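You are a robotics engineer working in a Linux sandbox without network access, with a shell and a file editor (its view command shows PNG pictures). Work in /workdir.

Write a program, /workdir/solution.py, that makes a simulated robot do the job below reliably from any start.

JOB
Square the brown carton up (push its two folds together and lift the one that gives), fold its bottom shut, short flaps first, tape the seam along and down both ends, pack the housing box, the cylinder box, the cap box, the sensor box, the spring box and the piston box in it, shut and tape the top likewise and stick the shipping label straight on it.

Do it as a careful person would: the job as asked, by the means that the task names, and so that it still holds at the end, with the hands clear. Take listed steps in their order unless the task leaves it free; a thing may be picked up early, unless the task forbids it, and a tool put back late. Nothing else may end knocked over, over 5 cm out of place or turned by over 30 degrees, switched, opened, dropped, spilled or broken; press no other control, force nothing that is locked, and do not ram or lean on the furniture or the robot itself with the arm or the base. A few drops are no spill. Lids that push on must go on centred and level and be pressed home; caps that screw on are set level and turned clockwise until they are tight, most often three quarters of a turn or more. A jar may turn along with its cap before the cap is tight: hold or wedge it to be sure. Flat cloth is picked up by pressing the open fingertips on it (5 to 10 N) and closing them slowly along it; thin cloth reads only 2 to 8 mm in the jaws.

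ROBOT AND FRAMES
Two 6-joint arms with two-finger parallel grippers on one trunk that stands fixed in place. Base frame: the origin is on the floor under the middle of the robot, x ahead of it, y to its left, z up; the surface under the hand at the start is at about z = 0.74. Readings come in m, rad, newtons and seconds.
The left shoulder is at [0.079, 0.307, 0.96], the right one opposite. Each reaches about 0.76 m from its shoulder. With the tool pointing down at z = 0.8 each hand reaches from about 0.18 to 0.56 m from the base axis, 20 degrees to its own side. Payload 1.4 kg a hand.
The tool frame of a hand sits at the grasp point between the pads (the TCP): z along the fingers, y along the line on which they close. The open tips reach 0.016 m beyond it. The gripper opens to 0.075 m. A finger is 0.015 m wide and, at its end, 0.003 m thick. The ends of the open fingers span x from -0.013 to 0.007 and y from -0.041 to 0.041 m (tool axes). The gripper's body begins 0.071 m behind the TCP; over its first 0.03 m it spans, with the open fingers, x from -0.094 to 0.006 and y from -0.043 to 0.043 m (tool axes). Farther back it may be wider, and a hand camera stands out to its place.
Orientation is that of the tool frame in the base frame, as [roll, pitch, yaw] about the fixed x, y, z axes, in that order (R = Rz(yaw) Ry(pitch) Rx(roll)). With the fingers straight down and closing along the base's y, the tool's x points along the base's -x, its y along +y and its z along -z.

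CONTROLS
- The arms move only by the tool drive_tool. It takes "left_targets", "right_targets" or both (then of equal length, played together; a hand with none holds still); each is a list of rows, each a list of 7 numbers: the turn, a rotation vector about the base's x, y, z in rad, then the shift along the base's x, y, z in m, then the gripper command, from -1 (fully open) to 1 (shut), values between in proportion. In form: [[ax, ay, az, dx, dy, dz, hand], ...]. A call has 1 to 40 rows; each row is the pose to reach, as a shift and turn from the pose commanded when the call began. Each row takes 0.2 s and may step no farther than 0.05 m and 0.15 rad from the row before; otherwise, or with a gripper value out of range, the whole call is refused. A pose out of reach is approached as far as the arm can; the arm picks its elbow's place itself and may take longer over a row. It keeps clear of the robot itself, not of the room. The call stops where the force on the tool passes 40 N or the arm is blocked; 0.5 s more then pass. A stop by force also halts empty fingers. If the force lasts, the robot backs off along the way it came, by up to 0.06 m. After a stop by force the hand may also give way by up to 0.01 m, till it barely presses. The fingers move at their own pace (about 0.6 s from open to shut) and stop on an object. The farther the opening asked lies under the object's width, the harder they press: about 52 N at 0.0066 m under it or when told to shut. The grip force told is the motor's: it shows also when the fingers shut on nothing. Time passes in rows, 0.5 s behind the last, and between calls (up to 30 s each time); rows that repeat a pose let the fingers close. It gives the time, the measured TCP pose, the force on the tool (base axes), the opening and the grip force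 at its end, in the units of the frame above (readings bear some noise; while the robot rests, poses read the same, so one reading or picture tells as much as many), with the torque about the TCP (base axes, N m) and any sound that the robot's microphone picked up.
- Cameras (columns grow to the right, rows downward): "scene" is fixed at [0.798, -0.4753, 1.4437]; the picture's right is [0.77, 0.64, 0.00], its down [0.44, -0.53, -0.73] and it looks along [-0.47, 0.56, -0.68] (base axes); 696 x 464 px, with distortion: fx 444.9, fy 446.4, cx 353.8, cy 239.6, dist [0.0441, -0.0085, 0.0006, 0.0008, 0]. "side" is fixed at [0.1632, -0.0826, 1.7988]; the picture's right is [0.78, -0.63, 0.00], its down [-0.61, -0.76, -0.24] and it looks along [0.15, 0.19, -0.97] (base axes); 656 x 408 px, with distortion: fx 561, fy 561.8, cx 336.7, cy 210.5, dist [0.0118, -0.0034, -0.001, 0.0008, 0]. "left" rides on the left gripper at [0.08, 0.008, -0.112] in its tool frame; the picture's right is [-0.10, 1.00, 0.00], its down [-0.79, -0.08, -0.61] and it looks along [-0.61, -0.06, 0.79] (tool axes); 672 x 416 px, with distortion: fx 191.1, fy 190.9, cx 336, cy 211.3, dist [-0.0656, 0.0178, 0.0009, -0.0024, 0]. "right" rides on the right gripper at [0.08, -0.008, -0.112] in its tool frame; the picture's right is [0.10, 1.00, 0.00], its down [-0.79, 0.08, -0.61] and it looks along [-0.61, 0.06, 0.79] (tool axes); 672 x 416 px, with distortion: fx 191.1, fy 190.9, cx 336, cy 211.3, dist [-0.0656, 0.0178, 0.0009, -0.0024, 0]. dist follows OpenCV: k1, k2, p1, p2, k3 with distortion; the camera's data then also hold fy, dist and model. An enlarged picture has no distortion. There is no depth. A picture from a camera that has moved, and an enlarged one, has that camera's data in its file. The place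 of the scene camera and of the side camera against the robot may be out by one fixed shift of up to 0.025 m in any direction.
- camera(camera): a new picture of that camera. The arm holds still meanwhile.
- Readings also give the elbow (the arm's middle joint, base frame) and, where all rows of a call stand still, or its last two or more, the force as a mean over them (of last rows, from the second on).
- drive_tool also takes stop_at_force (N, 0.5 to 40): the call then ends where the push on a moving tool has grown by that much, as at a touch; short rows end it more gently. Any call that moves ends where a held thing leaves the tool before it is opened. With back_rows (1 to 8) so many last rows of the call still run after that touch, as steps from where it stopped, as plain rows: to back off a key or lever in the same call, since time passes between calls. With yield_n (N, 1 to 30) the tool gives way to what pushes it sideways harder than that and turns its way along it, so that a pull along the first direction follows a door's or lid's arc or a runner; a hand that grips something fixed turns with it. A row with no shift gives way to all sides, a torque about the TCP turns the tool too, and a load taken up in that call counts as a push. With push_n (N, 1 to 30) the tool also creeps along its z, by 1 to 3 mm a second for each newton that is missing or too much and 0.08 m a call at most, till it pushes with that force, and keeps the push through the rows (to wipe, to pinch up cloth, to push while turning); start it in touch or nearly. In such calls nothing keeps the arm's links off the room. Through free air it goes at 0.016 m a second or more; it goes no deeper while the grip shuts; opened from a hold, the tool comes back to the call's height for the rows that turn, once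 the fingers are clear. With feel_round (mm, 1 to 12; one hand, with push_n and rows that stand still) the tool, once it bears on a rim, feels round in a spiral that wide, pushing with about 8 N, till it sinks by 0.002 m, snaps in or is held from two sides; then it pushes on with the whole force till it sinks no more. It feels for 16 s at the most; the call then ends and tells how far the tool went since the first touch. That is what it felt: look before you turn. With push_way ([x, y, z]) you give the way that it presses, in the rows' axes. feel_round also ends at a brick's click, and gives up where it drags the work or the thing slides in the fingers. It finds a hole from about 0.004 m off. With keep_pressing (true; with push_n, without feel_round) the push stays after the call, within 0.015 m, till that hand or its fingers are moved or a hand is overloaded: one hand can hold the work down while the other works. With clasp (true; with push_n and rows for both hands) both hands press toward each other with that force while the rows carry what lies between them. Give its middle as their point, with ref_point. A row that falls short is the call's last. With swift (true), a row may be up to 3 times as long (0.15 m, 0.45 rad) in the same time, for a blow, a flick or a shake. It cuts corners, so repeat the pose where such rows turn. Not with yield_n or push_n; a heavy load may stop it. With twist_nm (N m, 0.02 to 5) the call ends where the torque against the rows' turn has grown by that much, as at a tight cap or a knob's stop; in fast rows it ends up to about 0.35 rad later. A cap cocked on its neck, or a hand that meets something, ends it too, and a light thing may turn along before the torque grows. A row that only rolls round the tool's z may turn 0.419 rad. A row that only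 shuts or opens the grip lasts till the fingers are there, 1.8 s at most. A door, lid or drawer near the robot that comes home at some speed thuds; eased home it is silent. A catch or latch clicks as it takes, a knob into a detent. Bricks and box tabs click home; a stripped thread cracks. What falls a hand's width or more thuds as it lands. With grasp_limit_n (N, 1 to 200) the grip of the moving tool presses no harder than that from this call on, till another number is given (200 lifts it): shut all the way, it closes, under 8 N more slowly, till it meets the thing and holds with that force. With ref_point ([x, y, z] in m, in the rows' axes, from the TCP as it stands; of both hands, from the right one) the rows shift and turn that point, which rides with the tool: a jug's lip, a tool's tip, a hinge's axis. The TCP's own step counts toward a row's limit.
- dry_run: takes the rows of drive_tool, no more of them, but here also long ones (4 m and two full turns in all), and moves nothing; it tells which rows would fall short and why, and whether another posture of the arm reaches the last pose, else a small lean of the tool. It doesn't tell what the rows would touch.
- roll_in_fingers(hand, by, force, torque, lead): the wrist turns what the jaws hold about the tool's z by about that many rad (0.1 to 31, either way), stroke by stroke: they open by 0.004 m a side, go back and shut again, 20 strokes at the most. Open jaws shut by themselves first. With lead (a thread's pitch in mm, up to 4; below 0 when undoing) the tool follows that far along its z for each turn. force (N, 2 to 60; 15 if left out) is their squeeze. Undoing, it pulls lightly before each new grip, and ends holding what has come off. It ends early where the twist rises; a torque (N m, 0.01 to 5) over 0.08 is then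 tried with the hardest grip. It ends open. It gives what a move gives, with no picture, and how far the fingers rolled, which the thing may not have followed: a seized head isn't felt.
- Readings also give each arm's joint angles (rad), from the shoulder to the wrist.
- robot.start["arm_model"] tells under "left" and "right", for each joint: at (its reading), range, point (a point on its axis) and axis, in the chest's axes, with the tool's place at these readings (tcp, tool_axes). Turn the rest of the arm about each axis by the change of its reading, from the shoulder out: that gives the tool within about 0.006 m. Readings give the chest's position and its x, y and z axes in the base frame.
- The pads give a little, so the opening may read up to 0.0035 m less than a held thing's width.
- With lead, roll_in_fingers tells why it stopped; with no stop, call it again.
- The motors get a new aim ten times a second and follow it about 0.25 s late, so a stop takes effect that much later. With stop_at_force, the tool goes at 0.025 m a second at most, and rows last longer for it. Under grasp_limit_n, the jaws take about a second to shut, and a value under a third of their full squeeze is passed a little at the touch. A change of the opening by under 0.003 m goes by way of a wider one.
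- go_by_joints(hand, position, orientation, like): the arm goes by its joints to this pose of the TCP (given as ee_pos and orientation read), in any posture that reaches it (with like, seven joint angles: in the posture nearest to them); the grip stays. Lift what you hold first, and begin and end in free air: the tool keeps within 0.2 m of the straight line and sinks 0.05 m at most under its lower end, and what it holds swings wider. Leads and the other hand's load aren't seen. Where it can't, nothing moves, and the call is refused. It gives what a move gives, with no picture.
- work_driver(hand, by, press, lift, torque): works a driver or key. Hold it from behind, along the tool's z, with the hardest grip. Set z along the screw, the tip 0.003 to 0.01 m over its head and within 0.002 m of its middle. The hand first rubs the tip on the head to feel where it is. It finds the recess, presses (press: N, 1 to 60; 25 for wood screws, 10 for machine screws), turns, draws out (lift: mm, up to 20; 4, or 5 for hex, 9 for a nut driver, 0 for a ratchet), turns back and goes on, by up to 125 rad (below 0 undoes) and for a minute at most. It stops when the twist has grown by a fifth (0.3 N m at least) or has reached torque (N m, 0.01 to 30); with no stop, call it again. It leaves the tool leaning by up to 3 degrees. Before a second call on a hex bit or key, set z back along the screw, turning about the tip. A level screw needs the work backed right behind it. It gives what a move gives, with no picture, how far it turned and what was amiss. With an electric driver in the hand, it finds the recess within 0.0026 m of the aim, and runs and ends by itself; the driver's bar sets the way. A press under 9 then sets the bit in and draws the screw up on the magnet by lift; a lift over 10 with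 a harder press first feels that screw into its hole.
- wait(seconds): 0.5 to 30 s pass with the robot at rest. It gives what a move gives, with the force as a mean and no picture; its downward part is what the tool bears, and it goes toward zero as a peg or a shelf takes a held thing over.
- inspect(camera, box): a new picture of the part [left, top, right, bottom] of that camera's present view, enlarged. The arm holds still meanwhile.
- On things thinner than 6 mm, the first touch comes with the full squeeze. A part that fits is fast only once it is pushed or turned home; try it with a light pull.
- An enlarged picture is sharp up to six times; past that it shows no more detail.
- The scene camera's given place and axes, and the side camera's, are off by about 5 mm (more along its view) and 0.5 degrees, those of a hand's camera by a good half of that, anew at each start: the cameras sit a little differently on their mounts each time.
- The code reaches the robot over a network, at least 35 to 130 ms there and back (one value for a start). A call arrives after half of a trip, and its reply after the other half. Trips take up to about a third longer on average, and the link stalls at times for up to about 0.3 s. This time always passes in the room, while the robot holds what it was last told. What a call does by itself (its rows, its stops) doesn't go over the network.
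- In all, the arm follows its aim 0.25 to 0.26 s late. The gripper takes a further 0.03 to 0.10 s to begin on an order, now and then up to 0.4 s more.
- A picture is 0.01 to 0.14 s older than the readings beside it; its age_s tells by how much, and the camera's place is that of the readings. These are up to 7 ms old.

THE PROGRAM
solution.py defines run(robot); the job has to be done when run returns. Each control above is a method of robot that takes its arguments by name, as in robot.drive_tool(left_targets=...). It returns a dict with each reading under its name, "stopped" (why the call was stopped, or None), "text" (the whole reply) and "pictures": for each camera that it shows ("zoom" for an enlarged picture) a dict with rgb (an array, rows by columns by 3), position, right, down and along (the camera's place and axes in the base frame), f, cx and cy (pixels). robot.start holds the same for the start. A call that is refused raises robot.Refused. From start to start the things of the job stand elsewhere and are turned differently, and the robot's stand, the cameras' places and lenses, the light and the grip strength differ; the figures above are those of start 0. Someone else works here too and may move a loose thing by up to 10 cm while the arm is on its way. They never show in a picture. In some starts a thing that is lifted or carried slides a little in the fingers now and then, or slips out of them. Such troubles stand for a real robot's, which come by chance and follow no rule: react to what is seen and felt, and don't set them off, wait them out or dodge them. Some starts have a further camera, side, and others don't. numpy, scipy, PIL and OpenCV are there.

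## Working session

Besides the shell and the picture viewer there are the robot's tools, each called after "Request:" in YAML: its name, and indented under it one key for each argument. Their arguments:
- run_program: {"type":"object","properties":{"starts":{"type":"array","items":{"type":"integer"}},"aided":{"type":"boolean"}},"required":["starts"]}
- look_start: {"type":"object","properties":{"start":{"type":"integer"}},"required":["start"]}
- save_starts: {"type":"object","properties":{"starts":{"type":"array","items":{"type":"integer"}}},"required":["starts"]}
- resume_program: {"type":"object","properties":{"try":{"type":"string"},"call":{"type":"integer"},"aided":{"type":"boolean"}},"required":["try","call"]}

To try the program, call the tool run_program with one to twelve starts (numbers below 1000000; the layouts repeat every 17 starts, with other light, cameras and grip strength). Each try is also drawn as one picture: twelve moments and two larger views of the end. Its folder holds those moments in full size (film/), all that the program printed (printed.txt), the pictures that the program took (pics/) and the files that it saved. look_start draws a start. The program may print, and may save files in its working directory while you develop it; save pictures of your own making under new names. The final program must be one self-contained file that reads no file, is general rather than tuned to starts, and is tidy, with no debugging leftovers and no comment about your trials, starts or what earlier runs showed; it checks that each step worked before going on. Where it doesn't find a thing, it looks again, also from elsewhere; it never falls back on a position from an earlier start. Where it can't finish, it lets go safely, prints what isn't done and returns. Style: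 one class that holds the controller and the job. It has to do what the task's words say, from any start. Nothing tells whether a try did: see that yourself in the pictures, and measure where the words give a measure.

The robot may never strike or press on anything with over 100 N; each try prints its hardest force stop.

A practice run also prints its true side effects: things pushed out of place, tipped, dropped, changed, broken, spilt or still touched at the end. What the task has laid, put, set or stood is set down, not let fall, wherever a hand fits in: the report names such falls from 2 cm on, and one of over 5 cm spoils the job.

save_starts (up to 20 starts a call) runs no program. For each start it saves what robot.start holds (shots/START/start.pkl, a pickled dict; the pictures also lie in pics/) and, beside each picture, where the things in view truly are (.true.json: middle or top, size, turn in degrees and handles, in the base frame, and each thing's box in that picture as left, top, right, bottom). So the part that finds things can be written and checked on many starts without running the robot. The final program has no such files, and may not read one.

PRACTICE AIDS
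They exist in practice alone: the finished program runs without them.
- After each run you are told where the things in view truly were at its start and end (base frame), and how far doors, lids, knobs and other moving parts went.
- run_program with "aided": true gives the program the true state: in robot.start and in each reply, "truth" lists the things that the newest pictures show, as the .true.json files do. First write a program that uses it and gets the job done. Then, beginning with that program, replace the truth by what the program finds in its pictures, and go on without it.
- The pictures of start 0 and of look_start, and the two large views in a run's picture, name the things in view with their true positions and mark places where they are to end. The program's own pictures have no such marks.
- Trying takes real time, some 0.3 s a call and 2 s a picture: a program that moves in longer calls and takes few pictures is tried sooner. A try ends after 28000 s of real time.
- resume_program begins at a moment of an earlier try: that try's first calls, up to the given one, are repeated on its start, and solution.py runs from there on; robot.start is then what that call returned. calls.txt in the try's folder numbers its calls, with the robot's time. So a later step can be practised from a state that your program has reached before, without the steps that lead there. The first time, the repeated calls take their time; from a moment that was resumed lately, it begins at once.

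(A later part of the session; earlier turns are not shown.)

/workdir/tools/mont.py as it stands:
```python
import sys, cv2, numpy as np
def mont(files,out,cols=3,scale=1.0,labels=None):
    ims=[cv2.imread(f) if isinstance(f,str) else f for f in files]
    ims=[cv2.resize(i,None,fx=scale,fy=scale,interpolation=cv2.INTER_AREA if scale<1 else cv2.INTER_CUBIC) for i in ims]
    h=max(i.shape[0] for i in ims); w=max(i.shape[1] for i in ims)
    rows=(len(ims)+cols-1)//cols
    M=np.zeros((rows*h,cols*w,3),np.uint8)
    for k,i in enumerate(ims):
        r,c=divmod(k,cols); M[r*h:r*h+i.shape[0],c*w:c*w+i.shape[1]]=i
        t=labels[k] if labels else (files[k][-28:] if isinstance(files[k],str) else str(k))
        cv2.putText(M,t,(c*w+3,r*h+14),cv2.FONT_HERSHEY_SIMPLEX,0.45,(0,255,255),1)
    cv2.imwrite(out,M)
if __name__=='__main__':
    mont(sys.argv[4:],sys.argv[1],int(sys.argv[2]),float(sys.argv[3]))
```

View /workdir/v/a.png

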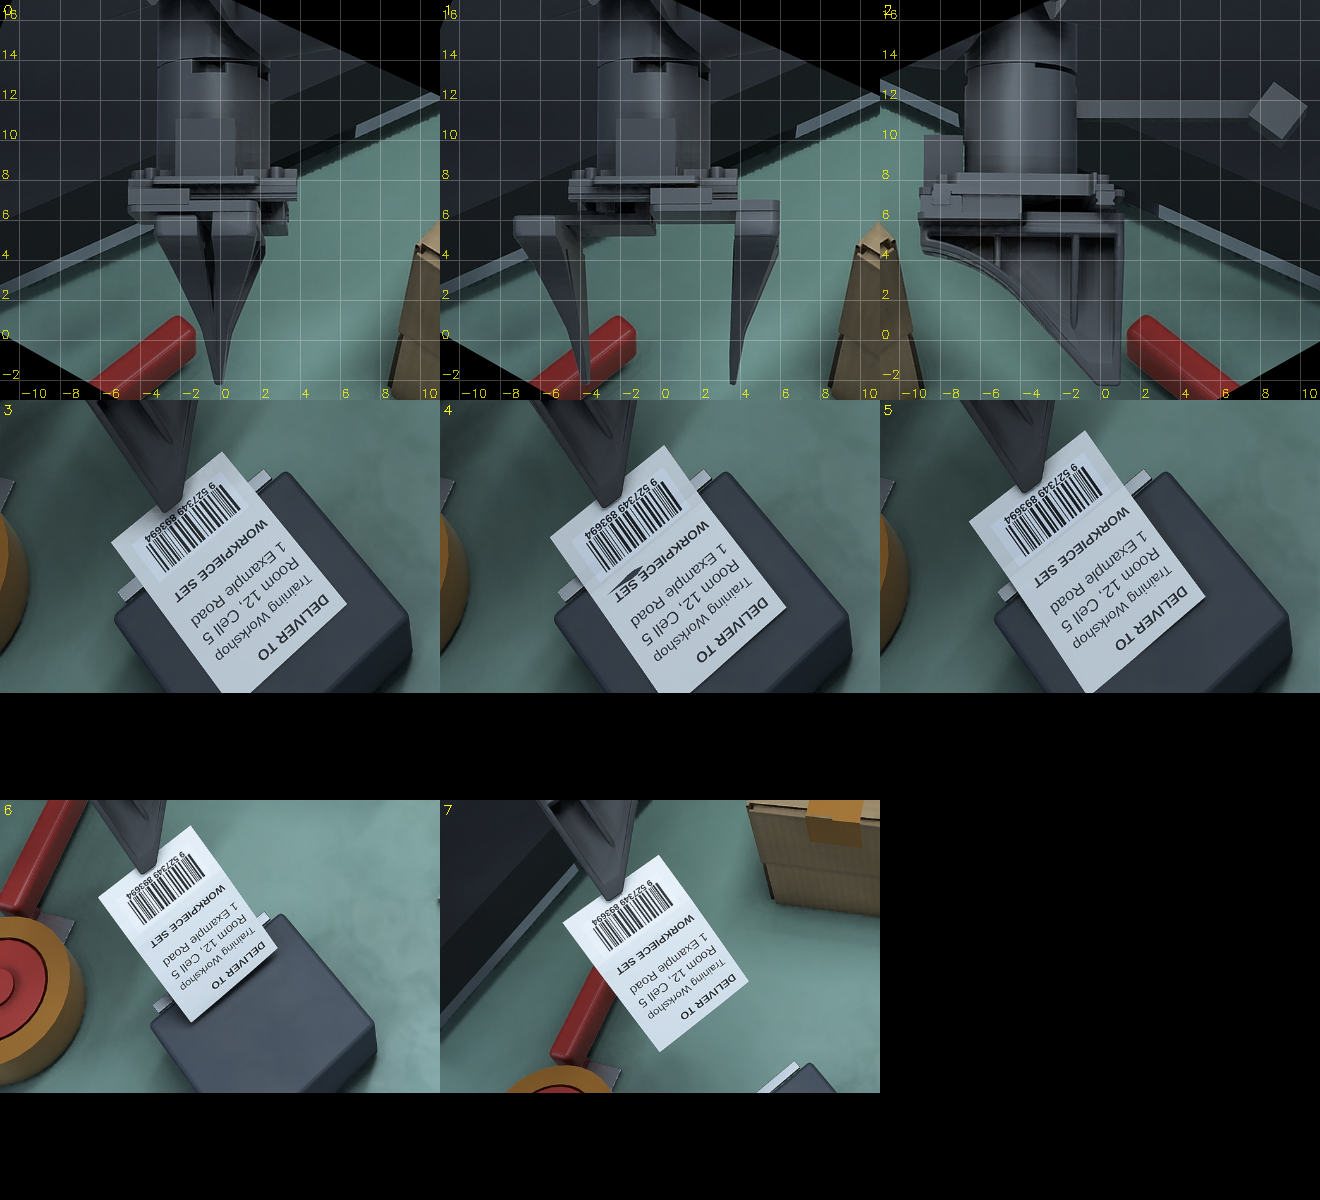

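```bash
cd /workdir; ls; cat lib.py
```

```text
__pycache__
lib.py
pics
runs
shots
solution.py
start0
tools
v
import re, numpy as np, time, json, cv2, pickle
from scipy.spatial.transform import Rotation as Rot
A=np.array
def unit(v): v=A(v,float); return v/np.linalg.norm(v)
def rv(v): return Rot.from_rotvec(A(v,float)).as_matrix()
def vr(R): return Rot.from_matrix(R).as_rotvec()
def Rz(d): return rv([0,0,np.radians(d)])
def Ry(d): return rv([0,np.radians(d),0])
def Rx(d): return rv([np.radians(d),0,0])
def about(a,d): return rv(unit(a)*np.radians(d))
DOWN=np.diag([-1.,1,-1])
X,Y,Z=np.eye(3)
def frame(z,x=None,y=None):
    z=unit(z)
    if x is not None:
        x=unit(A(x,float)-z*np.dot(x,z)); y=np.cross(z,x)
    else:
        y=unit(A(y,float)-z*np.dot(y,z)); x=np.cross(y,z)
    return np.c_[x,y,z]
def rod(a,t):
    K=A([[0,-a[2],a[1]],[a[2],0,-a[0]],[-a[1],a[0],0]])
    return np.eye(3)+np.sin(t)*K+(1-np.cos(t))*K@K
class Kin:
    def __init__(s,m):
        i=[0,1,3,4,5,6]
        s.at=A(m['at'])[i]; s.rng=A(m['range'])[i]; s.pt=A(m['point'])[i]+[0,0,.96]; s.ax=A([unit(m['axis'][k]) for k in i])
        s.tcp=A(m['tcp'])+[0,0,.96]; u,_,v=np.linalg.svd(A(m['tool_axes']).T); s.R=u@v
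    def fk(s,q,full=False):
        R=np.eye(3); t=np.zeros(3); P=[];W=[]
        for k in range(6):
            P.append(R@s.pt[k]+t); W.append(R@s.ax[k])
            r=rod(s.ax[k],q[k]-s.at[k]); t=t+R@(s.pt[k]-r@s.pt[k]); R=R@r
        if full: return R@s.tcp+t,R@s.R,A(P),A(W)
        return R@s.tcp+t,R@s.R
    def ik(s,p,R,q=None,n=60,margin=0.02):
        q=s.at.copy() if q is None else A(q,float)
        for _ in range(n):
            p0,R0,P,W=s.fk(q,True)
            e=np.r_[p-p0,.25*vr(R@R0.T)]
            if np.linalg.norm(e)<2e-4: break
            J=np.r_[np.cross(W,p0-P).T,.25*W.T]
            d=J.T@np.linalg.solve(J@J.T+2e-4*np.eye(6),e)
            q=np.clip(q+d*min(1,.4/np.abs(d).max()),s.rng[:,0]+margin,s.rng[:,1]-margin)
        return q,np.linalg.norm(e)
def f3(v,n=3): return '['+' '.join(f'{x:.{n}f}' for x in v)+']'
KJ=A([80,80,80,10,10,10.])
class Dev:
    def __init__(s,robot,res=None):
        s.mem={}; s.seen={}; s.r=robot; s.last=robot.start; s.fh=open('log.txt','w'); s.n=0
        am=robot.start.get('arm_model') or pickle.load(open('/workdir/shots/0/start.pkl','rb'))['arm_model']
        s.kin={h:Kin(am[h]) for h in('left','right')}
        s.truth={}; s.fresh=set()
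        s.take(robot.start); s.n=0
        if 'left_ee_pos' not in robot.start: s.take(robot.wait(seconds=.5))
        s.cmd={h:s.pose(h) for h in s.kin}
        s.grip={h:(1. if s.last[h+'_grip_force']>8 else float(np.clip(1-2*s.last[h+'_opening']/.075,-1,1))) for h in s.kin}
        if res:
            import glob
            S=pickle.load(open(glob.glob(f'/workdir/runs/{res[0]:03d}_*/state.pkl')[0],'rb')); s.hist={k:v for k,v in S.items() if k<=res[1]}
            s.cmd,s.grip,tr,s.mem=pickle.loads(S[max(s.hist)]); s.truth={**tr,**s.truth}; s.n+=res[1]
        else: s.hist={}
        s.changes()
        for k,c in robot.start.get('pictures',{}).items():
            if k in('scene','side'): s.mem[k]={**{a:b for a,b in c.items() if a!='rgb'},'shape':c['rgb'].shape[:2]}
    def save(s):
        s.hist[s.n]=pickle.dumps((s.cmd,s.grip,s.truth,s.mem)); pickle.dump(s.hist,open('state.pkl','wb'))
    def log(s,*a): print(*a,file=s.fh,flush=True)
    def take(s,r):
        s.n+=1
        if 'left_ee_pos' in r: s.last=r
        s.fresh=set()
        for t in r.get('truth') or []: s.truth[t['name']]=t; s.fresh.add(t['name'])
        with open('replies.jsonl','a') as f: f.write(json.dumps({'n':s.n,**{k:v for k,v in r.items() if k not in('pictures',)}},default=str)+'\n')
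        return r
    def pose(s,h): return A(s.last[h+'_ee_pos']),Rot.from_euler('xyz',s.last[h+'_orientation']).as_matrix()
    def q(s,h): return A(s.last[h+'_joint angles'])[[0,1,3,4,5,6]]
    def force(s,h): return A(s.last[h+'_force'])
    def state(s,hs,tag=''):
        s.save()
        o=f'#{s.n} {tag}'
        for h in hs:
            p,R=s.pose(h); c,C=s.cmd[h]
            o+=f' {h[0].upper()}{f3(p*1e3,0)} e{f3((p-c)*1e3,0)} F{f3(s.force(h),0)}'
            if s.last[h+'_grip_force']>3 and s.last[h+'_opening']>.0002: o+=f" op{s.last[h+'_opening']*1e3:.1f}"
        s.log(o.replace('-0 ','0 ').replace('-0]','0]'),s.changes())
    def changes(s):
        o=[]
        for k in sorted(s.fresh):
            t=s.truth[k]
            if 'now' in t: a,b=''.join(w[0] if w!='back' else 'k' for w in k.split()[2:]),f"={t['now']:.3g}".replace('-0','0') if abs(t['now'])>.5 else '=0'
            elif 'centre' in t and 'hose' not in k: a,b=k.split()[-1] if 'box' not in k else k.split()[0],f"{f3(A(t['centre'])*1e3,0)}y{t['yaw']:.0f}t{t['tilt']}"
            else: continue
            if s.seen.setdefault(a,b if 'now' not in t else '=0')!=b: o.append(a+b); s.seen[a]=b
        return ' '.join(o)
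    def carton(s): s.log(f'#{s.n}',s.changes())
    def cam(s,c): return s.take(s.r.camera(camera=c))['pictures'][c]
    def zoom(s,c,box): return s.take(s.r.inspect(camera=c,box=[int(b) for b in box]))['pictures']['zoom']
    def rows(s,paths,tag='',**kw):
        """paths: hand -> list of (p,R,grip), one per row"""
        n=len(next(iter(paths.values())))
        for i in range(0,n,40):
            a={}
            for h,P in paths.items():
                p0,R0=s.cmd[h]
                a[h+'_targets']=[[*map(float,vr(R@R0.T)),*map(float,p-p0),float(g)] for p,R,g in P[i:i+40]]
            r=s.take(s.r.drive_tool(**a,**kw))
            for h,P in paths.items():
                m=re.search(r'out of reach.*?rows? (\d+)',r['text'])
                p,R,g=P[i:i+40][int(m[1])-1 if m else -1]; s.grip[h]=g
                s.cmd[h]=s.pose(h) if r['stopped'] else (A(p),R)
            s.state(paths,tag)
            ex=[l for l in r['text'].split('\n') if not l.startswith(('stops so far','left_','right_','chest','time_s','left joints allow','right joints allow'))]
            if ex: s.log('   !!',ex)
            if m: raise RuntimeError('short')
            if r['stopped']: return r
        return r
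    def go(s,left=None,right=None,v=.04,w=.13,hold=0,tag='',**kw):
        """each hand: (p,R,grip) or list of such; None fields keep"""
        W={h:(x if isinstance(x,list) else [x]) for h,x in(('left',left),('right',right)) if x is not None}
        cur={h:(*s.cmd[h],s.grip[h]) for h in W}; paths={h:[] for h in W}
        for k in range(max(map(len,W.values()))):
            nxt={}
            for h in W:
                t=tuple(W[h][min(k,len(W[h])-1)])+(None,None)
                nxt[h]=tuple(c if x is None else (A(x,float) if i<2 else x) for i,(c,x) in enumerate(zip(cur[h],t)))
            n=max(1,*[int(np.ceil(max(np.linalg.norm(nxt[h][0]-cur[h][0])/v,np.linalg.norm(vr(nxt[h][1]@cur[h][1].T))/w)-1e-6)) for h in W])
            for h in W:
                d=vr(nxt[h][1]@cur[h][1].T)
                for j in range(1,n+1): paths[h].append((cur[h][0]+(nxt[h][0]-cur[h][0])*j/n,rv(d*j/n)@cur[h][1],nxt[h][2]))
            cur=nxt
        for h in W: paths[h]+=[paths[h][-1]]*hold
        return s.rows(paths,tag,**kw)
    def joints(s,h,p,R,like=None):
        k={} if like is None else {'like':[float(x) for x in np.insert(like,2,0)]}
        r=s.take(s.r.go_by_joints(hand=h,position=list(map(float,p)),orientation=list(map(float,Rot.from_matrix(R).as_euler('xyz'))),**k))
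        s.cmd[h]=(A(p,float),R); s.state([h],'joints'); 
        if r['stopped']: s.log('  !!',r['stopped']); s.cmd[h]=s.pose(h)
    def loaded(s,h,p,R,F,at=None,T=(0,0,0)):
        k=s.kin[h]; q,e=k.ik(p,R,aik(h,p,R)[0])
        if e>.002: print('UNREACHABLE',s.n,h,f3(p),round(e,3))
        p0,R0,P,W=k.fk(q,True)
        tau=np.cross(W,(p if at is None else at)-P)@A(F)+W@A(T)
        return k.fk(q+tau/KJ)
    def wait(s,t): return s.take(s.r.wait(seconds=t))
def g_of(op): return float(np.clip(1-2*op/.075,-1,1))
def project(c,P):
    P=np.atleast_2d(A(P,float))-A(c['position']); x=P@A(c['right']);y=P@A(c['down']);z=P@A(c['along']); x=x/z;y=y/z
    if 'dist' in c:
        k1,k2,p1,p2,k3=c['dist']; r=x*x+y*y; m=1+k1*r+k2*r*r+k3*r**3
        x,y=x*m+2*p1*x*y+p2*(r+2*x*x),y*m+p1*(r+2*y*y)+2*p2*x*y
    return np.c_[c['f']*x+c['cx'],c.get('fy',c['f'])*y+c['cy']]
def rays(c,uv):
    uv=np.atleast_2d(A(uv,float)); K=A([[c['f'],0,c['cx']],[0,c.get('fy',c['f']),c['cy']],[0,0,1.]])
    n=cv2.undistortPointsIter(uv[:,None],K,A(c.get('dist',np.zeros(5)),float),None,None,(3,40,1e-9))[:,0]
    return n[:,:1]*A(c['right'])+n[:,1:]*A(c['down'])+A(c['along'])
def onplane(c,uv,z):
    d=rays(c,uv); o=A(c['position']); return o+d*((z-o[2])/d[:,2:])
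RNG=A([[-2.583,3.019],[-1.536,2.059],[.035,3.054],[-1.536,1.536],[.035,3.107],[-2.059,2.059]])
def aik(h,p,R):
    """closed form; returns q, margin(rad)"""
    sg=1 if h=='right' else -1
    w=p-R@A([.0441,0,.1663]); dx,dy=w[0]-.06,w[1]+.3*sg
    az=np.arctan2(dy,dx); e=A([np.cos(az),np.sin(az),0]); n=A([-e[1],e[0],0])
    z=R[:,2]; lat=np.arcsin(np.clip(z@n,-1,1)); pit=np.arctan2(-z[2],z@e)
    if pit<-1.5: pit+=2*np.pi
    r=np.hypot(dx,dy)-.02-.074*np.cos(pit); hh=w[2]-.96+.074*np.sin(pit)
    a,b=.264,np.hypot(.245,.06); D=np.hypot(r,hh)
    c=(D*D-a*a-b*b)/(2*a*b); el=np.arccos(np.clip(c,-1,1))
    q2=np.arctan2(r,hh)-np.arctan2(b*np.sin(el),a+b*np.cos(el)); q3=el+np.arctan2(.06,.245)
    q4=pit-(q2+q3-np.pi/2)
    x0=-np.sin(pit)*e-np.cos(pit)*Z
    q6=np.arctan2(np.cross(x0,R[:,0])@z,x0@R[:,0])
    q=A([sg*az,q2,q3,q4,np.pi/2-sg*lat,sg*q6])
    return q,min(np.min(q-RNG[:,0]),np.min(RNG[:,1]-q),(a+b-D)*8)

ROL=A([.139,-.051,0])
def gunR(t,tilt):
    a=np.radians(tilt); gx=-t*np.cos(a)-Z*np.sin(a); gy=-t*np.sin(a)+Z*np.cos(a); return np.c_[gx,gy,np.cross(gx,gy)]
def zo(d,cam,P,half):
    if cam not in d.mem:
        import os; n=os.getcwd().split('start')[-1] if not MOCK else 10; f=f'/workdir/shots/{n}/pics/000_{cam}'; d.mem[cam]={**json.load(open(f+'.json')),'shape':cv2.imread(f+'.png').shape[:2]}
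    c=d.mem[cam]; u,v=project(c,P)[0]; H,W=c['shape']
    s=half*c['f']/np.dot(A(P)-c['position'],c['along'])
    return d.zoom(cam,[max(0,u-s*1.5),max(0,v-s),min(W,u+s*1.5),min(H,v+s)])

CP={'':(0,.0767,0),'left wall':(-.1117,0,0),'right wall':(.1117,0,0),'back wall':(0,-.0767,0)}
for _s,_p in(('left',(-.1117,0,.042)),('right',(.1117,0,.042)),('front',(0,.0767,.0455)),('back',(0,-.0767,.0455))):
    CP[_s+' top flap']=_p; CP[_s+' bottom flap']=(_p[0],_p[1],-_p[2])
MOCK=False
def cframe(d,ex=None):
    """centre, [u v w] of the erected carton from fresh truth"""
    if MOCK and ex is not None: return A(ex[0]),ex[1]
    a=[];b=[]
    for k,p in CP.items():
        n=('brown carton '+k).strip()
        if n in d.fresh: a.append(p); b.append(d.truth[n]['pivot' if 'flap' in k else 'centre'])
    a=A(a);b=A(b); R=Rot.align_vectors(b-b.mean(0),a-a.mean(0))[0].as_matrix()
    c=b.mean(0)-R@a.mean(0); d.log('  cframe',len(a),f3(c*1e3,0),'u',f3(R[:,0],2),'w',f3(R[:,2],2))
    return c,R
def claspR(n,m,al):
    al=np.radians(al); return frame(np.cos(al)*n+np.sin(al)*m,x=np.sin(al)*n-np.cos(al)*m)
def clasp(d,c,n,m,al=52,gap=0,F=0,op=.03):
    """n: from right hand to left hand"""
    o={}
    for h,s in(('right',1),('left',-1)):
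        R=claspR(s*n,m,al); at=c-s*n*(.1135+gap)
        o[h]=(*d.loaded(h,at-R@A([.007,0,.016]),R,F*s*n,at),g_of(op))
    return o
def seq(L): return {h:[x[h] for x in L] for h in L[0]}
def reach(h,p,R,t0=0,mg=.12):
    ax=np.cross(A(p)-[.06,.3 if h=='left' else -.3,0],Z)
    for t in range(t0,70,2):
        Q=about(ax,t)@R
        if aik(h,A(p),Q)[1]>mg: break
    return A(p),Q
TIP=A([0,0,.016])
def tipat(p,R): return A(p)-R@TIP,R
FLAT=(A([.007,0,.016]),A([.007,0,-.009])); SLOPE=(A([-.008,0,.016]),A([-.028,0,.002]))
def ramp(d,h,H,s,R,edge,t,k=1,lift=0):
    """H hinge point, s inward; tool edge on the flap's rim at flap angle t"""
    a=np.radians(t); e=np.sin(a)*s+np.cos(a)*Z; nr=np.sin(a)*Z-np.cos(a)*s
    p=H+.075*e+.0035*nr; p=p+nr*max(0,-(R@(edge[0]-edge[1]))@nr)+lift*Z
    F=k*(np.interp(t,[0,15,45],[1,3,1])*s-np.interp(t,[15,50],[10,6])*Z)
    return d.loaded(h,p-R@edge[1],R,F,p)
def gunP(d,r,t,tilt,F=(0,0,0),W=4.3):
    G=gunR(t,tilt); p=r+G@(d.mem['pg']-ROL); cm=G@(A([.01,0,0])-ROL)
    return d.loaded('right',p,G@d.mem['Rg'],W*Z+A(F),r,np.cross(cm,W*Z))
def roller(d):
    p,R=d.pose('right'); G=R@d.mem['Rg'].T; return p+G@(ROL-d.mem['pg']),G
def roll(d,c,u,a,ha,hz,G,P,F,look=True):
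    """c centre of bounding box, a roll direction, half sizes; G,P (a,z) rel. to c"""
    v=np.cross(Z,u)
    def K(m,gap,F):
        o={}
        for h,s in(('right',-1),('left',1)):
            n=s*u; R=frame(np.sin(.7)*n-np.cos(.7)*Z+.45*v,x=-v); at=m-n*(.1135+gap)
            o[h]=(*d.loaded(h,at-R@A([.007,0,.016])-.002*n,R,F*n+(.45*Z if F else 0),at),1)
        return o
    def rep():
        c1,C=cframe(d,(c,np.eye(3)))
        d.log('   tips',*[f3(C.T@(d.pose(h)[0]+d.pose(h)[1]@A([.007,0,.016])-c1)*1e3,0) for h in('left','right')])
        if look: zo(d,'scene',c,.2)
    m=c+P[0]*a+P[1]*Z; e=c+P[1]*a+(-P[0]+ha-hz)*Z; top=(m+e)/2; top[2]=c[2]-hz+np.hypot(ha-P[0],hz+P[1])+.012
    up=m.copy(); up[2]=.94
    d.go(**seq([K(up,.03,0),K(m,.02,0)]),v=.03)
    d.go(**K(m,0,F),v=.005,hold=2); d.cam('scene'); rep()
    for p in((m+top)/2,top,e): d.go(**K(p,0,F),v=.005,hold=3); rep()
    up=e.copy(); up[2]=max(.94,e[2]+.02)
    d.go(**K(e,.02,0),v=.01); d.go(**K(up,.04,0)); return cframe(d,(c,np.eye(3)))
def hand_pts(op):
    S=[];N=[]
    for s in(1,-1):
        for x,z,r in((0,.009,.005),(-.003,-.012,.008),(-.026,-.006,.007),(-.05,-.025,.009),(-.005,-.04,.012),(-.04,-.05,.014),(-.08,-.052,.014)):
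            S.append((x,s*(op/2+r*.8-.002),z,r)); N.append('finger')
        for x in(-.009,-.044,-.079): S.append((x,s*.026,-.086,.019)); N.append('body')
    S+=[(-.044,0,-.125,.036),(-.044,0,-.166,.036),(.08,0,-.122,.02),(.045,0,-.122,.008),(.015,0,-.122,.008)]; N+=['j6','j5','cam','stalk','stalk']
    return A(S),N
def arm_pts(h,p,R,op):
    q,_=aik(h,p,R); sg=1 if h=='right' else -1; az=sg*q[0]; e=A([np.cos(az),np.sin(az),0])
    S,N=hand_pts(op); S=np.c_[S[:,:3]@R.T+p,S[:,3]]
    dr=lambda a:np.sin(a)*e+np.cos(a)*Z
    sh=A([.06,-.3*sg,.96])+.02*e; el=sh+.264*dr(q[1]); f0=el+.06*dr(q[1]+q[2]-np.pi/2); j4=f0+.245*dr(q[1]+q[2]); j5=j4+.074*dr(q[1]+q[2]+q[3])
    o=[(*(sh+(el-sh)*t),.035) for t in np.linspace(0,1,8)]+[(*(f0+(j4-f0)*t),.032) for t in np.linspace(0,1,8)]+[(*j5,.035)]
    return np.r_[S,A(o)],N+['upper']*8+['fore']*7+['j4','j5b']
```

```bash
cd /workdir; cat solution.py; ls tools; cat tools/last.sh tools/vz.py tools/mock.py; ls -d */ | head -20; ls runs 2>/dev/null | tail -5
```

```text
import sys; sys.path.insert(0,'/workdir')
from lib import *
def run(robot):
    d=Dev(robot,(37,172)); d.cam('scene')
    c,C=cframe(d,([.416,-.108,.861],Rz(-68))); u=unit(C[:,0]*[1,1,0]); v=np.cross(Z,u)
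    R=frame(-.64*u-.76*Z+.45*v,x=-v); m=c+.15*u-.04*Z
    d.go(left=(A([.25,.38,.96]),DOWN),right=[(m+.12*Z,R,1),(m,)]); d.go(right=(m-.17*u,),v=.015); d.go(right=(m-.12*u+.12*Z,))
    cp=A(d.mem['scene']['position']); p=A([.36,-.25,.93]); e=unit(cp-p)
    R=frame(np.cross(e,np.cross(e,Z)),x=-e)
    d.go(right=(p,R,1),hold=2); zo(d,'scene',p-.06*R[:,2],.11); d.mem['a']=d.pose('right')
    d.go(right=(p,R,-1),hold=4); zo(d,'scene',p-.06*R[:,2],.11); d.mem['b']=d.pose('right')
    d.go(right=(p,R@Rz(-90),1),hold=4); zo(d,'scene',p-.06*R[:,2],.11); d.mem['c']=d.pose('right')
    t=d.truth['shipping label']; L=A(t['centre']); a=Rz(t['yaw']+90)[:,0]; b=np.cross(Z,a)
    R=frame(.82*a-.57*Z,x=-b); p,_=tipat(L-.043*a-.002*Z,R)
    d.go(right=[(p-.04*a+.07*Z,R,g_of(.02)),(p-.025*a+.012*Z,)],v=.03); d.go(right=(p+.002*Z,),v=.005,hold=2); zo(d,'scene',L,.08)
    d.go(right=(p,R,1),hold=4); zo(d,'scene',L,.08)
    d.go(right=(p+.02*Z-.01*a,),v=.005,hold=1); zo(d,'scene',L,.08)
    d.go(right=(p+.08*Z-.03*a,),v=.01,hold=1); zo(d,'scene',L+.05*Z,.1)
    d.go(right=(p+.2*Z-.08*a,),v=.02,hold=1); zo(d,'scene',L+.17*Z-.08*a,.1); d.cam('right'); d.log(d.truth['shipping label'])
    d.save()
last.sh
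lay.py
mock.py
mont.py
s1.py
s2.py
stiff.py
vz.py
#!/bin/bash
# last.sh cols scale width pattern : log + montage of last run
cd /workdir; R=$(ls -d runs/* | tail -1); echo $R; sed "s/, 'hardest press[^']*'//; s/'hardest press[^']*'//; /!! \[\]/d" $R/log.txt | cut -c1-${3:-200}; tail -8 $R/printed.txt | cut -c1-300
rm -f v/a.png; F=$(ls $R/pics/*.png | grep -v /000_ | tail -n +2 | grep -E "${4:-.}"); [ -n "$F" ] && python3 tools/mont.py v/a.png ${1:-3} ${2:-0.8} $F
import sys; sys.path.insert(0,'/workdir'); sys.path.insert(0,'/workdir/tools')
from lib import *
from mont import mont
def load(f):
    c=json.load(open(f[:-4]+'.json')); c['bgr']=cv2.imread(f); c['rgb']=c['bgr'][...,::-1].copy()
    for k in('position','right','down','along'): c[k]=A(c[k])
    return c
def ortho(c,o,ex,ey,xr,yr,res=.0005,grid=.02):
    xs=np.arange(xr[0],xr[1],res); ys=np.arange(yr[1],yr[0],-res)
    G=A(o)+xs[None,:,None]*A(ex)+ys[:,None,None]*A(ey)
    uv=project(c,G.reshape(-1,3)).reshape(len(ys),len(xs),2).astype(np.float32)
    im=cv2.remap(c['bgr'],uv[...,0],uv[...,1],cv2.INTER_CUBIC)
    if grid:
        ov=im.copy()
        for x in np.arange(np.ceil(xr[0]/grid)*grid,xr[1],grid):
            u=int((x-xr[0])/res); cv2.line(ov,(u,0),(u,im.shape[0]),(255,255,255),1); cv2.putText(im,f'{x*100:.0f}',(u+1,im.shape[0]-3),0,.4,(0,255,255),1)
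        for y in np.arange(np.ceil(yr[0]/grid)*grid,yr[1],grid):
            v=int((yr[1]-y)/res); cv2.line(ov,(0,v),(im.shape[1],v),(255,255,255),1); cv2.putText(im,f'{y*100:.0f}',(1,v-2),0,.4,(0,255,255),1)
        im=cv2.addWeighted(im,.75,ov,.25,0)
    return im
def replies(run): return [json.loads(l) for l in open(run+'/replies.jsonl')]
def things(s):
    import glob; T={}
    for f in glob.glob(f'/workdir/shots/{s}/pics/*.true.json'):
        j=json.load(open(f))
        for t in (j if isinstance(j,list) else j.get('things',j)): T[t['name']]=t
    return T
"""dry-runs solution.py for reach: python3 tools/mock.py RUN CALL"""
import sys,glob,os; sys.path.insert(0,'/workdir')
import lib; from lib import *
lib.MOCK=True
class M:
    Refused=Exception
    def __init__(s,run,call):
        R=[json.loads(l) for l in open(glob.glob(f'/workdir/runs/{run:03d}_*/replies.jsonl')[0])]
        s.st={}
        for r in R:
            if r['n']<=call: s.st.update(r)
        s.st['text']=''; s.st['stopped']=None; s.st['pictures']={}
        s.start=dict(s.st); c=json.load(open('/workdir/shots/10/pics/000_scene.json')); c['rgb']=np.zeros((464,696,3),np.uint8); s.st['pictures']={k:c for k in('scene','side','left','right','zoom')}; s.n=call
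    def pose(s,h): return A(s.st[h+'_ee_pos']),Rot.from_euler('xyz',s.st[h+'_orientation']).as_matrix()
    def put(s,h,p,R):
        q,m=aik(h,p,R); s.st[h+'_ee_pos']=list(p); s.st[h+'_orientation']=list(Rot.from_matrix(R).as_euler('xyz')); s.st[h+'_joint angles']=list(np.insert(q,2,0)); return m,q
    def drive_tool(s,**k):
        s.n+=1
        for h in('left','right'):
            if h+'_targets' in k:
                p,R=s.pose(h); L=[s.put(h,p+r[3:6],rv(r[:3])@R) for r in k[h+'_targets']]; i=int(np.argmin([l[0] for l in L]))
                if L[i][0]<.08: print(f'#{s.n} {h} row {i+1}/{len(L)} margin {np.degrees(L[i][0]):.0f}',f3(np.degrees(L[i][1]),0))
        return s.st
    def go_by_joints(s,hand,position,orientation,like=None):
        s.n+=1; m,q=s.put(hand,A(position),Rot.from_euler('xyz',orientation).as_matrix())
        if m<.08: print(f'#{s.n} joints margin {np.degrees(m):.0f}')
        return s.st
    def camera(s,**k): s.n+=1; return s.st
    inspect=wait=camera
import solution
os.makedirs('/tmp/mock',exist_ok=True); os.chdir('/tmp/mock')
solution.run(M(int(sys.argv[1]),int(sys.argv[2]))); print('mock done')
__pycache__/
pics/
runs/
shots/
start0/
tools/
v/
040_start10
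041_start16
042_start10
043_start10
044_start10
```

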